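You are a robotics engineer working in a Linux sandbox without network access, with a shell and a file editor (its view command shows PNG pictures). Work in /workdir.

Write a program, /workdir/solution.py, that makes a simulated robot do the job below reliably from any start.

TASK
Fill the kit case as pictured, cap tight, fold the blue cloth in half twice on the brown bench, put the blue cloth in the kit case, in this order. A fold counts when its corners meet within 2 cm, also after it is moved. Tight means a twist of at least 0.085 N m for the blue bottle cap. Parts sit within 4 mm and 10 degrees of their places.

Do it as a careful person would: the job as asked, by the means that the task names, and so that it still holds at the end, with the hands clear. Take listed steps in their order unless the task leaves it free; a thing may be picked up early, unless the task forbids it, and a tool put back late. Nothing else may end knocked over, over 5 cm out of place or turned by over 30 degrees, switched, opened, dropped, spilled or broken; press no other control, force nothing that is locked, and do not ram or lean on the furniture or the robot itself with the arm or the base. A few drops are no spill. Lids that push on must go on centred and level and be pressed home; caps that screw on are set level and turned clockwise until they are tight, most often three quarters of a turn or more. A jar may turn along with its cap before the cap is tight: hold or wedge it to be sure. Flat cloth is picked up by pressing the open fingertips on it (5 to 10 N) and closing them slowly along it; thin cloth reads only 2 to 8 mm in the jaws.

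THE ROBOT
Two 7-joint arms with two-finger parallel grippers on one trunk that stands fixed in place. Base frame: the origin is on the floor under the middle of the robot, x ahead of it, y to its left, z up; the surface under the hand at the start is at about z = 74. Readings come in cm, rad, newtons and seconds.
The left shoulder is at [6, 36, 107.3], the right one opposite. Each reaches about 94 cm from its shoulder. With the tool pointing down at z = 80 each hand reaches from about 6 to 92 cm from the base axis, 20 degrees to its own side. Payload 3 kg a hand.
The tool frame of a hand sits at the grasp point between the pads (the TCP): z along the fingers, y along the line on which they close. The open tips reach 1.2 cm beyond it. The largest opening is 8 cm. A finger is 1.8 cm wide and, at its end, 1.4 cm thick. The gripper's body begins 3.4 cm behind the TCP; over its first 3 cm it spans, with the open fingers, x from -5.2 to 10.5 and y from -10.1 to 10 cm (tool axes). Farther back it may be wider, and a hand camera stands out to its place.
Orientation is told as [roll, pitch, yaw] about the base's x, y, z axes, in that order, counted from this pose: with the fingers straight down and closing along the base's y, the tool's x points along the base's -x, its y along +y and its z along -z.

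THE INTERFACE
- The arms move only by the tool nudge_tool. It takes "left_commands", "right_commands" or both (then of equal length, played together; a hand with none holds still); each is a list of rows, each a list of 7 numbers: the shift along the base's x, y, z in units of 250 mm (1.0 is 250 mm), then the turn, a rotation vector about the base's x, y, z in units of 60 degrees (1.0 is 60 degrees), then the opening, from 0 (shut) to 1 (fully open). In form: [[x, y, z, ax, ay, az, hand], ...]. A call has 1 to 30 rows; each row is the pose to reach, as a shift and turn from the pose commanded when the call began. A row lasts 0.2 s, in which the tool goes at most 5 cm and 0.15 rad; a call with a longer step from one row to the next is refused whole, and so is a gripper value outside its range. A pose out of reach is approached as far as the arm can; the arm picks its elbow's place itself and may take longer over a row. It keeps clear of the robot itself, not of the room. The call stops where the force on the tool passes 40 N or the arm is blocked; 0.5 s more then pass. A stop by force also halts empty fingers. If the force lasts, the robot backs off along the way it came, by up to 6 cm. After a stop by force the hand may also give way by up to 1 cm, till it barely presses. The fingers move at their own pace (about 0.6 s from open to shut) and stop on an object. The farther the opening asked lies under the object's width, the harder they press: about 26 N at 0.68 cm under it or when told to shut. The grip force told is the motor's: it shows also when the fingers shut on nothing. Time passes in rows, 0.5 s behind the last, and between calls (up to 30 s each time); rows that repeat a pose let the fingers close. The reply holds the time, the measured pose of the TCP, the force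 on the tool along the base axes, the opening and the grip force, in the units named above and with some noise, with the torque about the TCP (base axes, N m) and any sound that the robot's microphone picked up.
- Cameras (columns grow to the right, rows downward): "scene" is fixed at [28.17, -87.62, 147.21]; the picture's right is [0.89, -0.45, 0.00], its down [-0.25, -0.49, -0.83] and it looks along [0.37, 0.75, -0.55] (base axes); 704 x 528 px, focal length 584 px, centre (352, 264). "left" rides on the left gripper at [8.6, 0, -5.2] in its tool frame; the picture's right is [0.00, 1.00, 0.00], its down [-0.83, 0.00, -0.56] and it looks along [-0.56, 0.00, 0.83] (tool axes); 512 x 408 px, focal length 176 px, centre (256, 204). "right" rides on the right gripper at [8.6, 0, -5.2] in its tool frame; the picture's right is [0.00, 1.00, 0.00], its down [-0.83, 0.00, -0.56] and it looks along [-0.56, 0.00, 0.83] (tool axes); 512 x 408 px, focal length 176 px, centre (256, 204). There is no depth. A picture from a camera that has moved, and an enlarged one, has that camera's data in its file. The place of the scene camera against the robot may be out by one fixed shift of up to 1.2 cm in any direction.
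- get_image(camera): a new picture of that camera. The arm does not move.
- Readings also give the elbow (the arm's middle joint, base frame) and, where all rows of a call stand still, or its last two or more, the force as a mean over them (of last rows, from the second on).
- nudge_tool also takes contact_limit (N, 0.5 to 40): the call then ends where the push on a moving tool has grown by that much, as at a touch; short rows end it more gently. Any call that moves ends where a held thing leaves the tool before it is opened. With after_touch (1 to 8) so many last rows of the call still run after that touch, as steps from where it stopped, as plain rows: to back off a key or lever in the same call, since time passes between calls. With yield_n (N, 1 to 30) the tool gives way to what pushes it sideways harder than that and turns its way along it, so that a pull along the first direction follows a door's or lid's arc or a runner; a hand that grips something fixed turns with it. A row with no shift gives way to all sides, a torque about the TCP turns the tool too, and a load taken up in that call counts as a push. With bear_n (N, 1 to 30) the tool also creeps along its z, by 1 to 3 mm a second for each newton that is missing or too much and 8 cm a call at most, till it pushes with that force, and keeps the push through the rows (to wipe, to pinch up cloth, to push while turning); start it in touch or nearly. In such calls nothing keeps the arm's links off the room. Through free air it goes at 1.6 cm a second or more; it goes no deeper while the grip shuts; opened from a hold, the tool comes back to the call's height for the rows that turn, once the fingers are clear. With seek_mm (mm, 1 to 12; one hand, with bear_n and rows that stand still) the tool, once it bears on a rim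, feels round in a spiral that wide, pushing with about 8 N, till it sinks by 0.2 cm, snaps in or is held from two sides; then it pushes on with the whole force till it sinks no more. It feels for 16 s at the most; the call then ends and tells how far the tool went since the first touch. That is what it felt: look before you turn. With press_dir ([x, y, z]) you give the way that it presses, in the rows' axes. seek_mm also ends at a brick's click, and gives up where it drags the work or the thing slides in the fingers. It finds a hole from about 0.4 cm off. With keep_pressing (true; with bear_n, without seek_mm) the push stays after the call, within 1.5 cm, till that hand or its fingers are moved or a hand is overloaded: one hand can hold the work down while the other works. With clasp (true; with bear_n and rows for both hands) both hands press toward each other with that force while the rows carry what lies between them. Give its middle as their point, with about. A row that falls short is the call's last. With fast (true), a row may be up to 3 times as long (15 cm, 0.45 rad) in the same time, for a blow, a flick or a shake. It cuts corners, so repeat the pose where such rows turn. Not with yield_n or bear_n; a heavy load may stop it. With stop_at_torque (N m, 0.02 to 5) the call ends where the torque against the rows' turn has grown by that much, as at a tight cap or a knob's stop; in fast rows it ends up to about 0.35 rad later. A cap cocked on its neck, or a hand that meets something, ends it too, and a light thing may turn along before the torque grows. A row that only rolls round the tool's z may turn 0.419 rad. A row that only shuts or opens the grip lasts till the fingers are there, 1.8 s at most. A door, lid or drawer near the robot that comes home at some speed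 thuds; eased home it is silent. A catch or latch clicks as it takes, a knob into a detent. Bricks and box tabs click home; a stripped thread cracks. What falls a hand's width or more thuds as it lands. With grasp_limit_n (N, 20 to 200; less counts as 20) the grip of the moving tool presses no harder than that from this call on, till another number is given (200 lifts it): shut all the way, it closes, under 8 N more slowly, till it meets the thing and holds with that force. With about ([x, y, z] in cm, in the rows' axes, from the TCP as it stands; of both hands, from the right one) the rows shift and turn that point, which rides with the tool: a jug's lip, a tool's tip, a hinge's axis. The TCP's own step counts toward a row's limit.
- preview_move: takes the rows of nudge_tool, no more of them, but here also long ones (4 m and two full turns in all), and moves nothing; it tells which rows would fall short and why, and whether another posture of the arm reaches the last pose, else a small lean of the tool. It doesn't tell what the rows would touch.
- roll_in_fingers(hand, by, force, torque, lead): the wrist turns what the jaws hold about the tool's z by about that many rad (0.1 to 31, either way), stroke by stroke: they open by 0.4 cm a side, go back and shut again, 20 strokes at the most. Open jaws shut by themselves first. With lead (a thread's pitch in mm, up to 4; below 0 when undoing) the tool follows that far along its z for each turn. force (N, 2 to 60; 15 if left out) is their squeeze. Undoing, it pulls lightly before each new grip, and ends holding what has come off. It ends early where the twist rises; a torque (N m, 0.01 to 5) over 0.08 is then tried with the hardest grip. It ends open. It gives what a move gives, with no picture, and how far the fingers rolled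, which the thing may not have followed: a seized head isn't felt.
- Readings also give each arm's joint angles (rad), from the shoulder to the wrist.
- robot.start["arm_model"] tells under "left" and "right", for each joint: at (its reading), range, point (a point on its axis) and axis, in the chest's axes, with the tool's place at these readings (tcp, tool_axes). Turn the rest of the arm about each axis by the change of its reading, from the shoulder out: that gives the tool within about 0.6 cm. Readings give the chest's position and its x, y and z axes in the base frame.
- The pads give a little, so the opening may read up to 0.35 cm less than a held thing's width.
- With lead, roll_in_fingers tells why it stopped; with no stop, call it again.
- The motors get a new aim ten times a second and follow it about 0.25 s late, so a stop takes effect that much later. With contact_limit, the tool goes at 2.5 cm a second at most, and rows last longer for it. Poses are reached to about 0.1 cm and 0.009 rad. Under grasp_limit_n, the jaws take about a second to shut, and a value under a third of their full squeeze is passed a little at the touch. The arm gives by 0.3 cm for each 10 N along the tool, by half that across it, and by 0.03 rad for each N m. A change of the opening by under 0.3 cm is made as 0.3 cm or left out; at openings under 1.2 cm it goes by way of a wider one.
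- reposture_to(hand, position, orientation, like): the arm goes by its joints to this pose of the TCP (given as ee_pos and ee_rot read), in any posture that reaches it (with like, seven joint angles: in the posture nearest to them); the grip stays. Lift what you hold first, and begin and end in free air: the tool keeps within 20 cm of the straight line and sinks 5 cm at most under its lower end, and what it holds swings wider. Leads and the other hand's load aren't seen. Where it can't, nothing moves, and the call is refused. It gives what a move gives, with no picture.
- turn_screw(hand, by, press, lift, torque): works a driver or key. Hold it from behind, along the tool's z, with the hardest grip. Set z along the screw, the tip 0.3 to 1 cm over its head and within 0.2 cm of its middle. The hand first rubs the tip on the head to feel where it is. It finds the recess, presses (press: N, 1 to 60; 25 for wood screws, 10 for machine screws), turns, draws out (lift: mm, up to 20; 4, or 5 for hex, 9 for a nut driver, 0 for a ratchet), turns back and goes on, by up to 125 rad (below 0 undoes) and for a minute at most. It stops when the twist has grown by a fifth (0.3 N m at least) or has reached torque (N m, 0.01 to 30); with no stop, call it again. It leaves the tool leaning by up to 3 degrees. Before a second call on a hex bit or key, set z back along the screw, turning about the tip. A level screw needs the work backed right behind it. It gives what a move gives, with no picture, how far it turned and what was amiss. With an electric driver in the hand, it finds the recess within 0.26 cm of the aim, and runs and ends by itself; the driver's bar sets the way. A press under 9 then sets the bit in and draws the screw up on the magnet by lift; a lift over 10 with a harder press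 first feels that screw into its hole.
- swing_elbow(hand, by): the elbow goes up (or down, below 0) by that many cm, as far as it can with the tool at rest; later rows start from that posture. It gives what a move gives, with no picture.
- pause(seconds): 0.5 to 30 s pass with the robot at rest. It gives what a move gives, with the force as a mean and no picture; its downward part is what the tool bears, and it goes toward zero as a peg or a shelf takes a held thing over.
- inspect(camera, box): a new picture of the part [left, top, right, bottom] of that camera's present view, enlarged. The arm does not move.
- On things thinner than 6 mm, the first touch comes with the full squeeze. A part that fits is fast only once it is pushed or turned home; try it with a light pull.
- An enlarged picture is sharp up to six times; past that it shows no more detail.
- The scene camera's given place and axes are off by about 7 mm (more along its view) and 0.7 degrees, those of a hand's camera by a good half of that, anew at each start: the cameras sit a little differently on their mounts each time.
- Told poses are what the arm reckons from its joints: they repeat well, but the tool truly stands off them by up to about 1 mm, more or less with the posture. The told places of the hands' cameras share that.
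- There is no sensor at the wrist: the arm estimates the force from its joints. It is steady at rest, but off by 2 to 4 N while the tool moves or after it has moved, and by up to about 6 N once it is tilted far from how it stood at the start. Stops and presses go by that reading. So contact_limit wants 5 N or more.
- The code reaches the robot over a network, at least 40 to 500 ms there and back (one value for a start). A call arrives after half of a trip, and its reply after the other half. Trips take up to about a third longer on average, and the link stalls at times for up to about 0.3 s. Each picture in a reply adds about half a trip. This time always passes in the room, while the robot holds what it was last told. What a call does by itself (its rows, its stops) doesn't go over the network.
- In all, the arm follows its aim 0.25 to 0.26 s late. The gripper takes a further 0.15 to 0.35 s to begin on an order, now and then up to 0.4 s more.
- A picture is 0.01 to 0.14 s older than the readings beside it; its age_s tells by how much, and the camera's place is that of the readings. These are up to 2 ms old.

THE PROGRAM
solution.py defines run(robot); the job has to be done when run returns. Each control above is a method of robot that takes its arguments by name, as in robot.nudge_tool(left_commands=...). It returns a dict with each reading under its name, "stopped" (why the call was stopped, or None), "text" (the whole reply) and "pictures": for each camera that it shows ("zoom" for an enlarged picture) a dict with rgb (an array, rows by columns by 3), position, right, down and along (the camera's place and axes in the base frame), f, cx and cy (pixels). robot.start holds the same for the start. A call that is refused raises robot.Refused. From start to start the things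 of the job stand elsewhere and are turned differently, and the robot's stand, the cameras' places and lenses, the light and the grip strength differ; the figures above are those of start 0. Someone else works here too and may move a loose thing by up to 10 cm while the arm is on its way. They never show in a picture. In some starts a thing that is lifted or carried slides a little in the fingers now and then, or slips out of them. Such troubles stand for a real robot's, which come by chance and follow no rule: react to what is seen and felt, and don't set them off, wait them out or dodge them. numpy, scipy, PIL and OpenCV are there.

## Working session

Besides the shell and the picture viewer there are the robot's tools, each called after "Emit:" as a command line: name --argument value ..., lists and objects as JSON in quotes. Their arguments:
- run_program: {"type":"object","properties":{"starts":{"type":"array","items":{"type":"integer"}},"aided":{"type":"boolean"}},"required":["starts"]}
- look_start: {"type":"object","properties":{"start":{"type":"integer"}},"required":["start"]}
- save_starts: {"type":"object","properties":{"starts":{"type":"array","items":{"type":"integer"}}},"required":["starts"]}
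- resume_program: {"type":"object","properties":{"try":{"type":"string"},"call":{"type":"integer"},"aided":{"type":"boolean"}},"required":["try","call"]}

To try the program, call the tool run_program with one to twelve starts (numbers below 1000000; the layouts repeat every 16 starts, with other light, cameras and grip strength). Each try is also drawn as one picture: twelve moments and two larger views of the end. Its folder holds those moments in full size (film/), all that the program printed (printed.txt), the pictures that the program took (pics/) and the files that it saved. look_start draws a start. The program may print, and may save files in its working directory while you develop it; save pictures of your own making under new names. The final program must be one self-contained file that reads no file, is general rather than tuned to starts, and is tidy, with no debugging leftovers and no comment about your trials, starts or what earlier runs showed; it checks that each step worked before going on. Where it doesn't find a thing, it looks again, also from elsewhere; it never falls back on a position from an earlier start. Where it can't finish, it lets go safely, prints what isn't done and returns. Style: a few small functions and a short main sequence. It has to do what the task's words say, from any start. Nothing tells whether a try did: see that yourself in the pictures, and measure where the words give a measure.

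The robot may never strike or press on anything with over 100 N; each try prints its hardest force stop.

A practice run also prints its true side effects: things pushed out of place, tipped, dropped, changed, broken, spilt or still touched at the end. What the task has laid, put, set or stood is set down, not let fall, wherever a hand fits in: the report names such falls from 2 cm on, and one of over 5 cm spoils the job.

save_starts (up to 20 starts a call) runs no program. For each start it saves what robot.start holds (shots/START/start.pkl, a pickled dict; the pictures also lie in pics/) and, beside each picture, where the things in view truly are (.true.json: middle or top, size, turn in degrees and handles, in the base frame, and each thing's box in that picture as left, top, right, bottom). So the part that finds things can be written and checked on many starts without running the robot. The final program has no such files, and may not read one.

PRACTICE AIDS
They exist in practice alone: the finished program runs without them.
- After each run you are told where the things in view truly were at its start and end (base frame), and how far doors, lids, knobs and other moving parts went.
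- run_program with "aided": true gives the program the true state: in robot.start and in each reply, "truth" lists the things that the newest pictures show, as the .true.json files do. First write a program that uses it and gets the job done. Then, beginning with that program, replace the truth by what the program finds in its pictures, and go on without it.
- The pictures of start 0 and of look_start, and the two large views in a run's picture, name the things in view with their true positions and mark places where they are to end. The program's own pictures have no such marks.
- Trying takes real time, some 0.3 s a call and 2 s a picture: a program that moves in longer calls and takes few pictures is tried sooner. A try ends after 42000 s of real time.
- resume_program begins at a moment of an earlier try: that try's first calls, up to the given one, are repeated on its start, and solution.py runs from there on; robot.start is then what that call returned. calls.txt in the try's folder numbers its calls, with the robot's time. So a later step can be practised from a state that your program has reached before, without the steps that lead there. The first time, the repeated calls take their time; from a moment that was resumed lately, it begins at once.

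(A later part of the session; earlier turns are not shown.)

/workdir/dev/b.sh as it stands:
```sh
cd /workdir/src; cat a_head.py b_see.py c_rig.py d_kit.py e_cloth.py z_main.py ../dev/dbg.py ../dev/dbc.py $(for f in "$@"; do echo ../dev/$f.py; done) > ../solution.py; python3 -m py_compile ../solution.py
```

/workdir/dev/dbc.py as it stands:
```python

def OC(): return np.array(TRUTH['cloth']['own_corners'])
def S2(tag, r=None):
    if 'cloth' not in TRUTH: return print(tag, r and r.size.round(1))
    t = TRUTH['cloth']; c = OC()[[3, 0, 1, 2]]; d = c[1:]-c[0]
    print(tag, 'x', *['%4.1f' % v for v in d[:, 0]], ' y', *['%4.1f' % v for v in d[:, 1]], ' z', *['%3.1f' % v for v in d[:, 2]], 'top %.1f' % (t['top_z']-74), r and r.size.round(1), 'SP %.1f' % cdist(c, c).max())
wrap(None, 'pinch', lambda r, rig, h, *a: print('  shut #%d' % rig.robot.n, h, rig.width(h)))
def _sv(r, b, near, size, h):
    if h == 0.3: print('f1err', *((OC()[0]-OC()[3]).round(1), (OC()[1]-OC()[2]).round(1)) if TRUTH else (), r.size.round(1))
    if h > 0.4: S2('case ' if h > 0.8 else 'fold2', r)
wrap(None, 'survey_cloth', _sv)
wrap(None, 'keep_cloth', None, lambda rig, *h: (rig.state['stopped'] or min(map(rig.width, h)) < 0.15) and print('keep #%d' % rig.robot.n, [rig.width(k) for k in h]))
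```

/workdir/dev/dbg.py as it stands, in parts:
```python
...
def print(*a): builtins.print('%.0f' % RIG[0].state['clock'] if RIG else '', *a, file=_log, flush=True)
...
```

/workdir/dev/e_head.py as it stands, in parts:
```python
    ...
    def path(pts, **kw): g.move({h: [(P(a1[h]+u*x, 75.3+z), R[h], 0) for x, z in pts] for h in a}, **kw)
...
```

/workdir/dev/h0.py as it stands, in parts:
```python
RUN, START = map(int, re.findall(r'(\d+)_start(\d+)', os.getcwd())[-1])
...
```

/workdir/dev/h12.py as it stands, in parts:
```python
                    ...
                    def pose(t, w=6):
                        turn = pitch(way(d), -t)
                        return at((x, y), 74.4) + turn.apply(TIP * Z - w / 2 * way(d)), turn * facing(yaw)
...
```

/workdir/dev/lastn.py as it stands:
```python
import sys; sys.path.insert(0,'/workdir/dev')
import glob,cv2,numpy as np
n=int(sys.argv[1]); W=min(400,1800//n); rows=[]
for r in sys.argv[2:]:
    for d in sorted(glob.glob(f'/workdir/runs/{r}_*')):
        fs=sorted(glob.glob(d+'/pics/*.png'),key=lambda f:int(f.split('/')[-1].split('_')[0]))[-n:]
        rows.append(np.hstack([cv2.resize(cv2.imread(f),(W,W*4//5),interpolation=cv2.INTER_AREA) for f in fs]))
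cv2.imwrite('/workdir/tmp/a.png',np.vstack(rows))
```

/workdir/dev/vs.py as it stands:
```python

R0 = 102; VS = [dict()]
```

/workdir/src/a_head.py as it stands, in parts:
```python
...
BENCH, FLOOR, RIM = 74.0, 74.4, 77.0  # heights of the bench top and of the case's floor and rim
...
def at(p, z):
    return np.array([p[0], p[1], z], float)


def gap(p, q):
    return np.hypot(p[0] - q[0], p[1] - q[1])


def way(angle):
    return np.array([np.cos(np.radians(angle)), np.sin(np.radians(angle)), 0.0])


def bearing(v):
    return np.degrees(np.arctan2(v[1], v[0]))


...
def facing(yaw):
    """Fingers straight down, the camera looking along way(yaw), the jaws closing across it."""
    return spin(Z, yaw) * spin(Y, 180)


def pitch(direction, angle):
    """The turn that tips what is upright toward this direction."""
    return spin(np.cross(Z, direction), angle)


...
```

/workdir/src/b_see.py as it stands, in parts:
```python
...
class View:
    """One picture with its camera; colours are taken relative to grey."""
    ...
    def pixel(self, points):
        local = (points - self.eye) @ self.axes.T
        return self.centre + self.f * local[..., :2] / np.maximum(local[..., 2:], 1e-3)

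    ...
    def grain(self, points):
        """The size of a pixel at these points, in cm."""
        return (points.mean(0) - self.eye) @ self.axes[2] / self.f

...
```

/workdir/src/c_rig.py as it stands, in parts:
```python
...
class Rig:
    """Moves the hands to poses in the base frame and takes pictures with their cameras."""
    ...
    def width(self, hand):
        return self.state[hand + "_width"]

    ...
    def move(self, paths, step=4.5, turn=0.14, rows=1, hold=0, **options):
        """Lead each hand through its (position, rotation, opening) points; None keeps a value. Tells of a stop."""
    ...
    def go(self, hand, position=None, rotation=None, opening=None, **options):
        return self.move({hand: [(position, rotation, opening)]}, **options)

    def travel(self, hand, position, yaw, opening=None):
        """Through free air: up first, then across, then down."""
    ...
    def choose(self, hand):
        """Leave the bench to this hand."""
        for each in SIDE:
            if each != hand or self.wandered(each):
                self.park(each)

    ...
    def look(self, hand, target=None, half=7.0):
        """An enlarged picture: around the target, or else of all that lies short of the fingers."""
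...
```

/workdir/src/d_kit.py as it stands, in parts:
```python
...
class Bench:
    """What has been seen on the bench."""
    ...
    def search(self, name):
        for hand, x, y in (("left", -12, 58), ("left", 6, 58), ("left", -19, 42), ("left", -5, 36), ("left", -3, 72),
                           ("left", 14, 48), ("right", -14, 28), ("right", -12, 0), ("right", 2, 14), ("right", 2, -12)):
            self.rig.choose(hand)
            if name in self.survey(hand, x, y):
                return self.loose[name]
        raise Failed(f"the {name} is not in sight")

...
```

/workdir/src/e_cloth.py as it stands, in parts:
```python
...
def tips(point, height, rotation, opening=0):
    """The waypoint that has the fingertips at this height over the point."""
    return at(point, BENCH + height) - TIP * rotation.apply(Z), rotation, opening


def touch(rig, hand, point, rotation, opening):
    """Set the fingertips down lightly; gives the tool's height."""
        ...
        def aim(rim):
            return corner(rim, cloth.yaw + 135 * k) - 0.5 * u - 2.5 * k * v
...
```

```bash
cd /workdir && cat > dev/h16.py <<'EOF'

def peek(rig, tag, half=12):
    rig.look('right', rig.pose('right')[0] - 2 * Z, half)
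    c = OC()[[3, 0, 1, 2]]; print(tag, c[0] - rig.pose('right')[0], *(c[1:] - c[0]).T, 'SP %.1f' % cdist(c, c).max(), rig.width('right'))
def side(rig, p, half=14):
    pic = SC[0]; v = View(pic, np.ones(3) * 100, np.zeros(6)); u = v.pixel(p); w = max(60, half / v.grain(p[None]))
    u = np.clip(u, (w, .75 * w), (704 - w, 528 - .75 * w)); rig.robot.inspect(camera='scene', box=[int(u[0] - w), int(u[1] - .75 * w), int(u[0] + w), int(u[1] + .75 * w)])
SC = []
def run(robot):
    V = dict(over=4.4, depth=0.0, z=74.0, H=3, lean=0, yaw=180); V.update(VS[(RUN - R0) % len(VS)]); print(VS[(RUN - R0) % len(VS)])
    rig = Rig(robot); bench = Bench(rig); h = 'right'
    SC.append(rig.robot.get_image(camera='scene')['pictures']['scene']); case = at(TRUTH['case']['centre'], BENCH); brink = round(case[0]) - 19
    rig.choose(h); mid = at(TRUTH['cloth']['centre'], BENCH); tip = at(OC().mean(0), BENCH); a = bearing(tip - mid) % 360; peek(rig, 'start')
    rig.travel(h, at(mid, 86), a - 90, 8)
    z = touch(rig, h, mid, facing(a - 90), 8) - V['depth']
    goal = at((brink - V['over'] + gap(tip, mid), 4), z)
    rig.move({h: [(at(mid, z), facing(90), 8), (goal, None, 8)]}, step=0.6, turn=0.04, contact_limit=20)
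    rig.go(h, at(goal, 84), step=1); rig.go(h, at((brink - 1.3, 4), 82), facing(V['yaw'])); peek(rig, 'slid')
    tip = OC().mean(0); grip = at((brink - 1.3, tip[1]), V['z']); R = facing(V['yaw'])
    print(rig.go(h, grip, R, 8, contact_limit=8)); peek(rig, 'around', 7)
    rig.go(h, opening=0, rows=12, hold=3); peek(rig, 'gripped', 7)
    home, d = case - 3 * X, way(-45); end = home - 7 * d
    def over(behind, height, lean, o=0): return tips(end + behind * d, height, pitch(d, -lean) * facing(V['yaw'] - 45), o)
    rig.move({h: [tips(grip + 2 * X, 8, R), tips(grip + 8 * X, 19, R), tips(grip + 12 * X, 21, R), over(8, 21, 0)]}, step=2, hold=3); side(rig, rig.pose(h)[0] - 8 * Z)
    print(rig.move({h: [over(13, 17, 0), over(7, 13, 0), over(2, 7, V['lean']), over(0, V['H'], V['lean'])]}, step=1.2)); side(rig, home); peek(rig, 'laid')
    rig.go(h, *over(0, V['H'], V['lean'], 6), rows=6, hold=2)
    rig.go(h, *over(0, 10, 0, 8)); peek(rig, 'free')
EOF
cat > dev/l8.py <<'EOF'
import cv2,glob,numpy as np,sys
n=int(sys.argv[2]) if len(sys.argv)>2 else 8
fs=sorted(glob.glob(f'/workdir/runs/{sys.argv[1]}*/pics/*.png'),key=lambda f:int(f.split('/')[-1].split('_')[0]))[-n:]
ims=[cv2.resize(cv2.imread(f),(400,320),interpolation=cv2.INTER_AREA) for f in fs]
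cv2.imwrite('/workdir/tmp/a.png',np.vstack([np.hstack(ims[i:i+4]) for i in range(0,n,4)]))
EOF
printf '\nR0 = 103; VS = [dict()]\n' > dev/vs.py; sh dev/b.sh m h0 vs h16
```

```text
(no output)
```

Emit:
resume_program --try "100_start279" --call 319 --aided true

```text
start 279: the program ran to its end; ended at 742 s after 27 calls; force stops 0; side effects: silver cloth is still touched; picture: runs/103_start279/film.png
truly, at the start (base frame, cm): silver dip bottle middle [37.9, 48.3, 77.6], turned 138.0 degrees; red polish pot middle [33.7, 35.4, 76.1], turned 39.0 degrees; round brush middle [58.9, 23.6, 79.2], turned 81.0 degrees; blue bottle cap middle [48.4, 21.5, 74.8], turned -63.0 degrees; white pot lid middle [31.5, 24.8, 74.5], turned -101.0 degrees; blue cloth middle [36.0, 3.5, 74.0], its own corners [[19.7, 18.6, 74.1], [20.9, -11.6, 74.1], [51.3, -11.0, 74.1], [50.1, 19.2, 74.1]], 100% lying open; brown bench top [54.0, 3.0, 74.0], turned -90.0 degrees; kit case top [36.0, -27.0, 74.4], turned -90.0 degrees; brush block middle [58.9, 23.6, 75.2], turned -99.0 degrees; care kit leaflet middle [76.8, -5.4, 87.3], turned -91.0 degrees; kit case middle [39.0, -27.0, 75.5], turned -90.0 degrees
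truly, at the end (base frame, cm): silver dip bottle middle [49.7, -20.5, 78.0], turned 73.0 degrees; red polish pot middle [49.6, -27.7, 76.5], turned 39.0 degrees; round brush middle [49.6, -34.2, 79.1], turned 76.0 degrees; blue bottle cap middle [49.7, -20.5, 81.0], turned 106.0 degrees; white pot lid middle [49.6, -27.7, 78.5], turned -99.0 degrees; blue cloth middle [38.8, -28.0, 76.2], its own corners [[31.5, -21.8, 74.5], [32.0, -21.6, 74.5], [32.6, -18.9, 79.9], [33.4, -27.5, 74.5]], 22% lying open; brown bench top [54.0, 3.0, 74.0], turned -90.0 degrees; kit case top [36.1, -27.1, 74.4], turned -90.0 degrees; kit case middle [39.1, -27.1, 75.5], turned -90.0 degrees
```

```bash
cd /workdir && cat runs/103*/log.txt; python3 dev/l8.py 103
```

```text
 {}
678 start [-13.6   77.49 -25.94] [1.  1.2 0.5] [-0.2  0.2 -0.7] [0.4 0.5 0.6] SP 1.3 7.96
709 slid [-2.66  1.78 -8.42] [ 0.6  0.4 -0.2] [ 0.4  0.5 -2.4] [0.8 1.2 0.6] SP 3.0 7.96
713 stopped in row 2 (right hand): the force on the tool changed by as much as was asked; the commanded pose now lies on the row's line, as far along as the tool got
713 around [-2.64  0.65 -1.93] [ 0.6  0.4 -0.2] [ 0.4  0.5 -2.4] [0.8 1.2 0.6] SP 3.0 7.96
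721 gripped [-2.09  2.24 -2.55] [ 0.3  0.7 -0.4] [-2.3 -2.2 -2.2] [2.3 1.8 3.5] SP 4.2 0.32
730   #22 right hand out of reach, approached as far as the arm can: row 22 (row 22: joint 4 at its end (1 is at the shoulder); short by 0.7 cm and 0.0 rad)
737 out of reach
737 laid [ 1.3  -4.4  -6.35] [-2.7 -2.2 -3. ] [5.7 5.3 6.3] [6.1 5.6 7.3] SP 10.1 0.32
737   #25 right hand out of reach, approached as far as the arm can: row 1 (row 1: the arm would meet the robot's body; short by 0.3 cm and 0.0 rad)
740   #26 right hand out of reach, approached as far as the arm can: row 1 (row 1: joint 4 at its end (1 is at the shoulder); short by 2.2 cm and 0.0 rad)
742 free [ 1.39 -4.48 -6.31] [-1.9 -1.4 -0.8] [5.7 5.9 8.6] [0.  0.  5.4] SP 10.2 7.04
```

View /workdir/tmp/a.png

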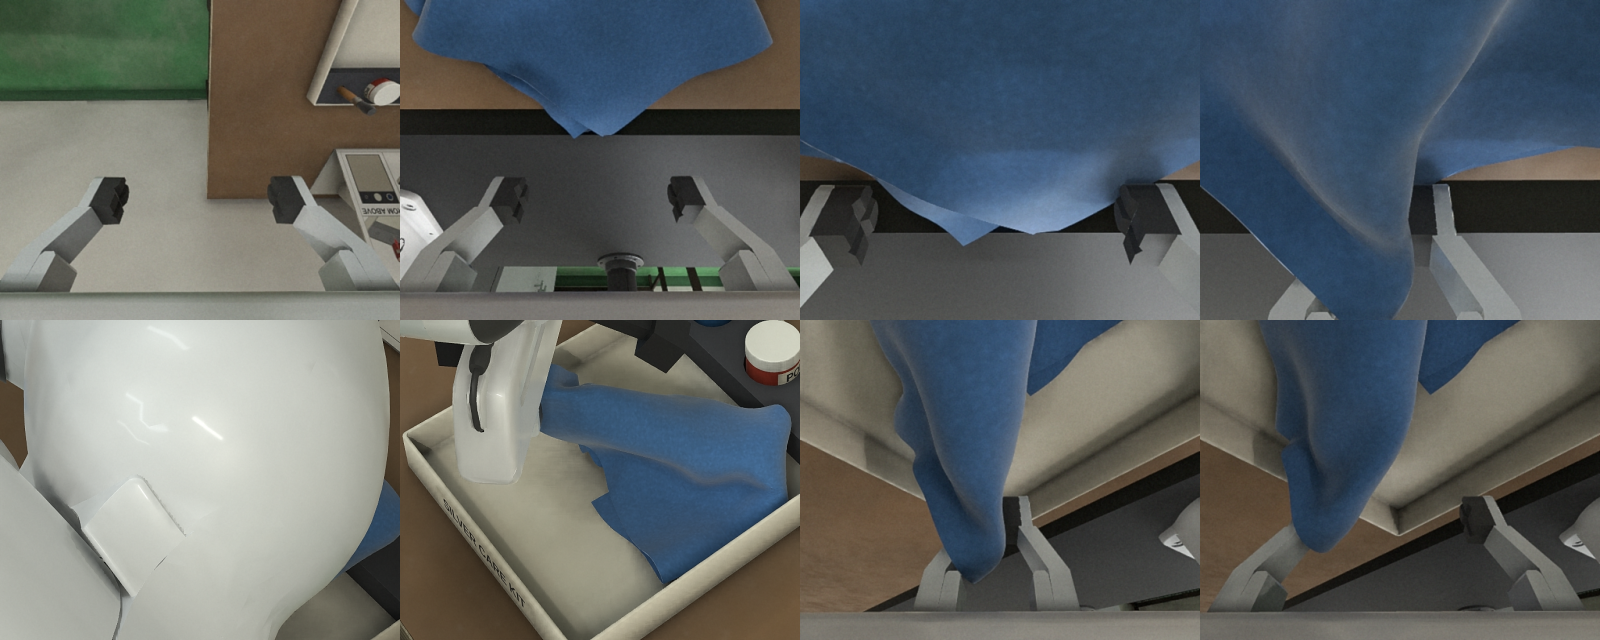

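```bash
cd /workdir && python3 - <<'EOF'
import glob,re,collections,os
T=collections.defaultdict(list)
for d in sorted(glob.glob('runs/0[2-7]*')):
    r=int(d[5:8])
    if r<24 or r>70: continue
    t=''.join(open(d+'/'+f).read() for f in ('printed.txt','log.txt') if os.path.exists(d+'/'+f))
    v=re.search(r'variant (.*)',t); sp=re.findall(r'(fold2|case|carry|pat)[^\n]*SP (\S+)',t)
    if v and sp: T[(r,v.group(1).replace("'",'').replace(' ',''))].append('>'.join(s[1] for s in (sp[0],sp[-1])[:len(sp)]))
for k,v in T.items(): print(*k,' '.join(v))
EOF
```

```text
26 ((4.5,3.5),(corner,3)) 2.9>7.1
26 ((5,6),(vertex,3)) 2.2>7.2
26 ((5,6),(M,3)) 2.5>6.3
26 ((5,6),(end,5,7)) 2.4>2.9
26 ((4.5,3.5),(vertex,3)) 2.5>2.3
26 ((5,6),(end,6.5,5)) 3.1>2.9
26 ((5,6),(crease,8,7.5)) 2.8>3.7
26 ((4.5,3.5),(M,3)) 2.4>6.5
26 ((4.5,3.5),(end,5,7)) 2.3>2.2
26 ((4.5,3.5),(end,6.5,5)) 2.6>2.7
26 ((4.5,3.5),(crease,8,7.5)) 5.5>4.4
26 ((5,6),(corner,3)) 2.3>2.6
27 ((4.5,3.5),(end,5,7,12,1.5)) 2.8>9.1
27 ((4.5,2.2),(end,6.5,7,12,1.5)) 6.5>13.6
27 ((4.5,2.2),(free,5,7,12,1.5)) 2.0>8.4
27 ((4.5,2.2),(free,6.5,7,12,1.5)) 5.2>17.0
27 ((4.5,3.5),(end,6.5,7,12,1.5)) 2.3>2.2
27 ((4.5,2.2),(free,5,7,25,3.8)) 2.4>10.1
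27 ((4.5,2.2),(free,5,4.5,0,1)) 6.0>13.2
27 ((4.5,3.5),(free,5,7,12,1.5)) 2.6>9.9
27 ((4.5,3.5),(free,6.5,7,12,1.5)) 2.6>9.6
27 ((4.5,3.5),(free,5,7,25,3.8)) 2.0>8.7
27 ((4.5,3.5),(free,5,4.5,0,1)) 3.6>12.1
27 ((4.5,2.2),(end,5,7,12,1.5)) 2.7>14.8
37 {}{}(end,2,8) 1.6>7.3
37 {}{}(diag,3.5,8) 1.3>6.2 1.8>4.8
37 {}{}(diag,3.5,5) 2.0>1.8 19.0>19.8
37 {}{}(end,2,5,6) 1.6>7.5 1.7>4.5
38 {skew:-1,side:0.1}{}(4.7,3.5) 1.9>1.6 1.3>6.9
38 {skew:-1,side:0.1}{}(4.7,5.5) 19.2>12.2 1.1>5.3
38 {skew:-1,side:0.1}{}(4.7,7.5) 1.8>8.6
38 {skew:-1,side:0.1}{}(6.7,3.5) 1.7>4.5 1.4>3.2
38 {skew:-1,side:0.1}{}(6.7,5.5) 1.7>1.6 20.0>10.7
38 {skew:-1,side:0.1}{}(6.7,7.5) 19.4>12.3 2.5>2.7
40 {rel:2,ahead:4.6}{}(7,0,(3.5,9)) 8.0>14.1
40 {rel:6,ahead:4.6,lean:15,H:3.5,skew:-2}{}(5,0,(3.5,9)) 22.8>24.0
40 {rel:2,ahead:4.6}{}(5,0,(5,14)) 6.5>9.1
48 {} 0.9>1.4
48 {skew:-5,wide:0.3} 1.5>1.7
48 {skew:-5,wide:0.3,H3:3.5} 7.2>8.2
48 {skew:-5,wide:0.3,O3:6.5,H3:2.5} 1.8>2.0
48 {skew:-5,wide:0.3,s3:6,H3:2.5} 1.0>2.0
48 {skew:-5,wide:0.3,s3:9,H3:2.5} 1.4>1.3
48 {H3:3.5} 1.1>2.0
48 {H3:3.5,lean3:-25} 1.3>0.7
48 {O3:6.5,H3:2.5} 1.1>1.6
48 {s3:6,H3:2.5} 1.6>1.3
48 {s3:9,H3:2.5} 1.5>2.4
50 {s2:6.5} 2.5>1.1 2.7>1.4 1.9>0.9 1.1>1.2 1.5>1.7 1.1>1.8
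50 {s2:5.5} 21.2>9.8 2.1>3.4 1.7>4.8 2.1>2.3 4.6>3.6
```

```bash
cd /workdir && cat > dev/h17.py <<'EOF'

def peek(rig, tag, p):
    rig.move({'right': [(at(rig.aim['right'][0], 86), None, None), (at(p - 7 * X, 86), pitch(X, -25) * facing(180), 8)]}, step=2); rig.look('right', p - 4 * X, 11)
    c = OC()[[3, 0, 1, 2]]; print(tag, c[0], *(c[1:] - c[0]).T, 'top %.1f' % TRUTH['cloth']['top_z'], 'SP %.1f' % cdist(c, c).max())
def peek(rig, tag, p):
    rig.move({'right': [(at(rig.aim['right'][0], 83), None, None), (at(p - 8 * X, 81), facing(0), 8)]}, step=2); rig.look('right', p - 4 * X, 11)
    c = OC()[[3, 0, 1, 2]]; print(tag, c[0], *(c[1:] - c[0]).T, 'top %.1f' % TRUTH['cloth']['top_z'], 'SP %.1f' % cdist(c, c).max())
def run(robot):
    V = dict(floor=0.4, s=3, H=(1.6, 1.2, 0.9, 0.7), back=0); V.update(VS[(RUN - R0) % len(VS)]); print(VS[(RUN - R0) % len(VS)])
    rig = Rig(robot); h = 'right'; rig.look(h)
    mid = at(TRUTH['cloth']['centre'], BENCH); peek(rig, 'start', mid)
    for H in V['H']:
        tip = OC()[3]; y0 = np.array(TRUTH['cloth']['corners'])[:, 1].min(); p = at((tip[0] + V['s'], y0 - V['back']), BENCH); R = facing(90)
        rig.move({h: [tips(p, 7, R, 2), tips(p, 4, R, 2)]}, step=1.5)
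        rig.move({h: [tips(p, V['floor'] + H, R, 2), tips(p + 11 * Y, V['floor'] + H, R, 2), tips(p + 11 * Y, 3, R, 2)]}, step=0.6, contact_limit=12); peek(rig, H, mid)
EOF
printf '\nR0 = 104; VS = [dict(H=(1.3,0.9,0.6)), dict(H=(1.3,0.9,0.6))]\n' > dev/vs.py; sh dev/b.sh m h0 vs h17
```

```text
(no output)
```

Emit:
resume_program --try "100_start277" --call 332 --aided true

```text
start 277: the program ran to its end; ended at 696 s after 17 calls; force stops 0; side effects: none; picture: runs/104_start277/film.png
truly, at the start (base frame, cm): silver dip bottle middle [51.9, 21.5, 77.6], turned 180.0 degrees; red polish pot middle [71.7, 29.1, 76.1], turned -112.0 degrees; round brush middle [54.9, 28.1, 79.2], turned 83.0 degrees; blue bottle cap middle [68.2, 19.9, 74.8], turned -161.0 degrees; white pot lid middle [49.5, 36.3, 74.5], turned -71.0 degrees; blue cloth middle [60.0, -1.9, 74.0], its own corners [[43.7, 13.2, 74.1], [45.0, -17.1, 74.1], [75.3, -16.4, 74.1], [74.1, 13.9, 74.1]], 100% lying open; brown bench top [69.0, -2.0, 74.0], turned -90.0 degrees; kit case top [51.0, -32.0, 74.4], turned -90.0 degrees; brush block middle [54.9, 28.1, 75.2], turned -97.0 degrees; kit case middle [54.0, -32.0, 75.5], turned -90.0 degrees; care kit leaflet middle [88.3, 3.4, 87.3], turned -96.0 degrees
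truly, at the end (base frame, cm): silver dip bottle middle [64.0, -23.9, 78.0], turned 136.0 degrees; red polish pot middle [62.1, -30.7, 76.5], turned -133.0 degrees; round brush middle [60.2, -36.8, 79.1], turned 70.0 degrees; blue bottle cap middle [64.0, -23.9, 81.0], turned -64.0 degrees; white pot lid middle [62.1, -30.7, 78.5], turned -62.0 degrees; blue cloth middle [50.9, -19.0, 76.4], its own corners [[46.6, -15.2, 75.9], [47.6, -15.5, 75.3], [46.2, -12.3, 74.2], [47.1, -15.0, 74.5]], 20% lying open; brown bench top [69.0, -2.0, 74.0], turned -90.0 degrees; kit case top [49.2, -26.4, 74.4], turned -106.0 degrees; kit case middle [52.1, -27.2, 75.5], turned -106.0 degrees; brush block middle [54.9, 28.1, 75.2], turned -97.0 degrees
```

Emit:
resume_program --try "100_start282" --call 386 --aided true

```text
start 282: the program ran to its end; ended at 794 s after 17 calls; force stops 0; side effects: none; picture: runs/105_start282/film.png
truly, at the start (base frame, cm): silver dip bottle middle [39.0, 36.8, 77.6], turned -144.0 degrees; red polish pot middle [48.9, 32.5, 76.1], turned -74.0 degrees; round brush middle [51.5, 39.3, 79.2], turned 96.0 degrees; blue bottle cap middle [42.9, 53.5, 74.8], turned 52.0 degrees; white pot lid middle [35.7, 28.7, 74.5], turned -115.0 degrees; blue cloth middle [53.0, 6.7, 74.0], its own corners [[36.9, 22.0, 74.1], [37.7, -8.2, 74.1], [68.1, -8.0, 74.1], [67.3, 22.2, 74.1]], 100% lying open; brown bench top [64.0, 8.0, 74.0], turned -90.0 degrees; kit case top [46.0, -22.0, 74.4], turned -90.0 degrees; brush block middle [51.5, 39.3, 75.2], turned -84.0 degrees; kit case middle [49.0, -22.0, 75.5], turned -90.0 degrees; care kit leaflet middle [82.1, 19.6, 87.3], turned -103.0 degrees
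truly, at the end (base frame, cm): silver dip bottle middle [59.6, -13.7, 78.0], turned 149.0 degrees; red polish pot middle [57.4, -20.4, 76.5], turned -119.0 degrees; round brush middle [55.3, -26.4, 79.1], turned 58.0 degrees; blue bottle cap middle [59.6, -13.7, 81.0], turned 170.0 degrees; white pot lid middle [57.4, -20.4, 78.5], turned -127.0 degrees; blue cloth middle [46.5, -7.4, 75.9], its own corners [[40.4, -3.0, 74.6], [42.0, -3.6, 75.0], [41.5, -3.2, 77.3], [40.9, -3.2, 74.4]], 12% lying open; brown bench top [64.0, 8.0, 74.0], turned -90.0 degrees; kit case top [44.8, -15.5, 74.4], turned -109.0 degrees; kit case middle [47.6, -16.4, 75.5], turned -109.0 degrees; brush block middle [51.5, 39.3, 75.2], turned -84.0 degrees
```

```bash
cd /workdir; cat runs/10[45]*/log.txt; python3 dev/lastn.py 4 104 105
```

```text
 {'H': (1.3, 0.9, 0.6)}
654 start [ 43.6 -25.5  74.5] [ 0.  -0.3 -0.6] [ 0.  -0.4 -1.4] [0.1 0.5 0.7] top 78.5 SP 1.7
667 1.3 [ 45.7 -21.6  74.5] [0.2 0.3 0. ] [-0.1  0.   1. ] [0.3 0.3 3.1] top 78.5 SP 3.3
681 0.9 [ 46.1 -21.6  74.5] [ 0.   0.7 -1.1] [-0.1  0.  -0.6] [1.6 0.9 6.1] top 80.6 SP 6.2
695 0.6 [ 47.1 -15.   74.5] [-0.5  0.5 -0.9] [-0.2 -0.5  2.7] [ 1.4  0.8 -0.3] top 79.6 SP 3.7
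 {'H': (1.3, 0.9, 0.6)}
750 start [ 37.9 -13.9  74.5] [-0.3  0.5  1.1] [ 0.4 -0.9 -2.1] [0.  1.  0.8] top 77.5 SP 3.0
764 1.3 [ 38.4 -12.6  74.5] [-0.1  0.8  1.4] [ 0.9  0.  -0.7] [0.  0.9 0.7] top 79.8 SP 2.3
779 0.9 [39.3 -9.  74.4] [-0.4  1.3  0.9] [ 0.1 -0.1  0.2] [0.1 0.6 2.9] top 78.9 SP 3.1
793 0.6 [40.9 -3.2 74.4] [-0.5  1.1  0.6] [ 0.2 -0.4  0. ] [0.2 0.6 2.9] top 79.6 SP 3.0
```

View /workdir/tmp/a.png

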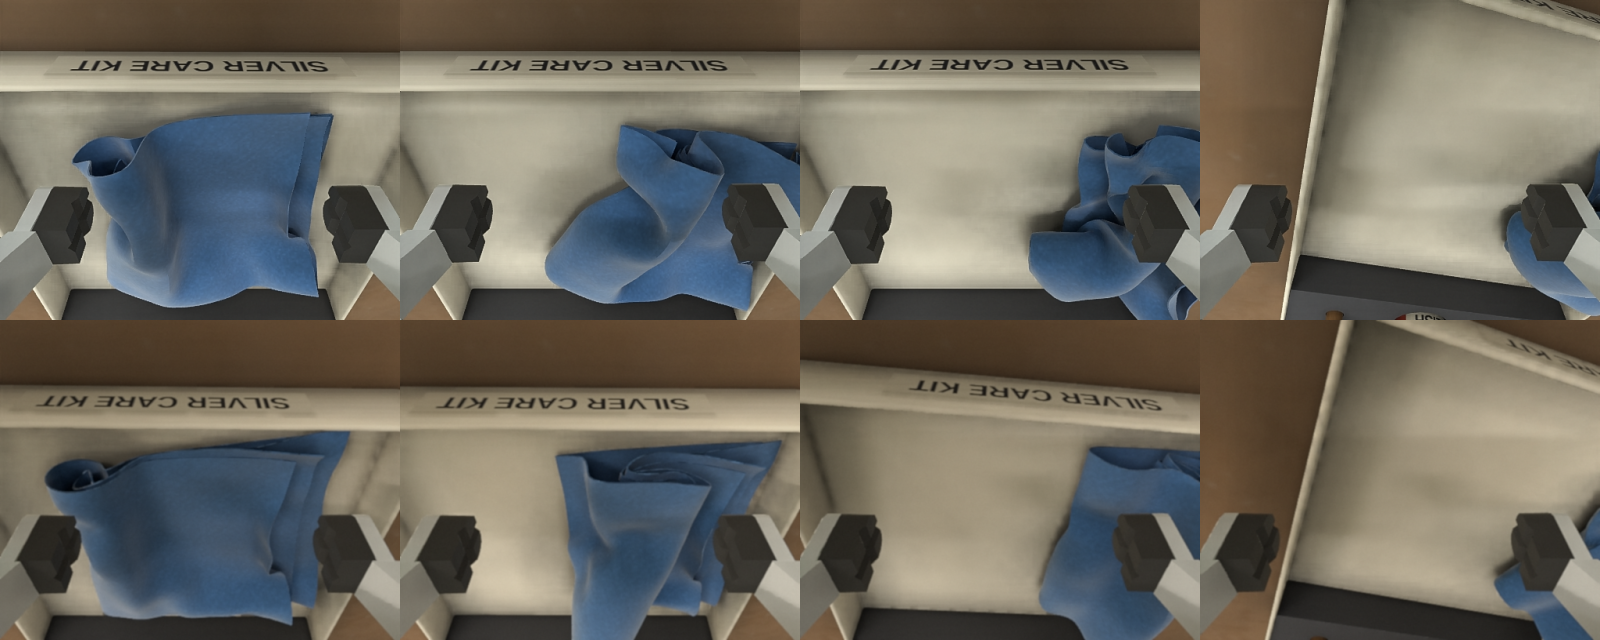

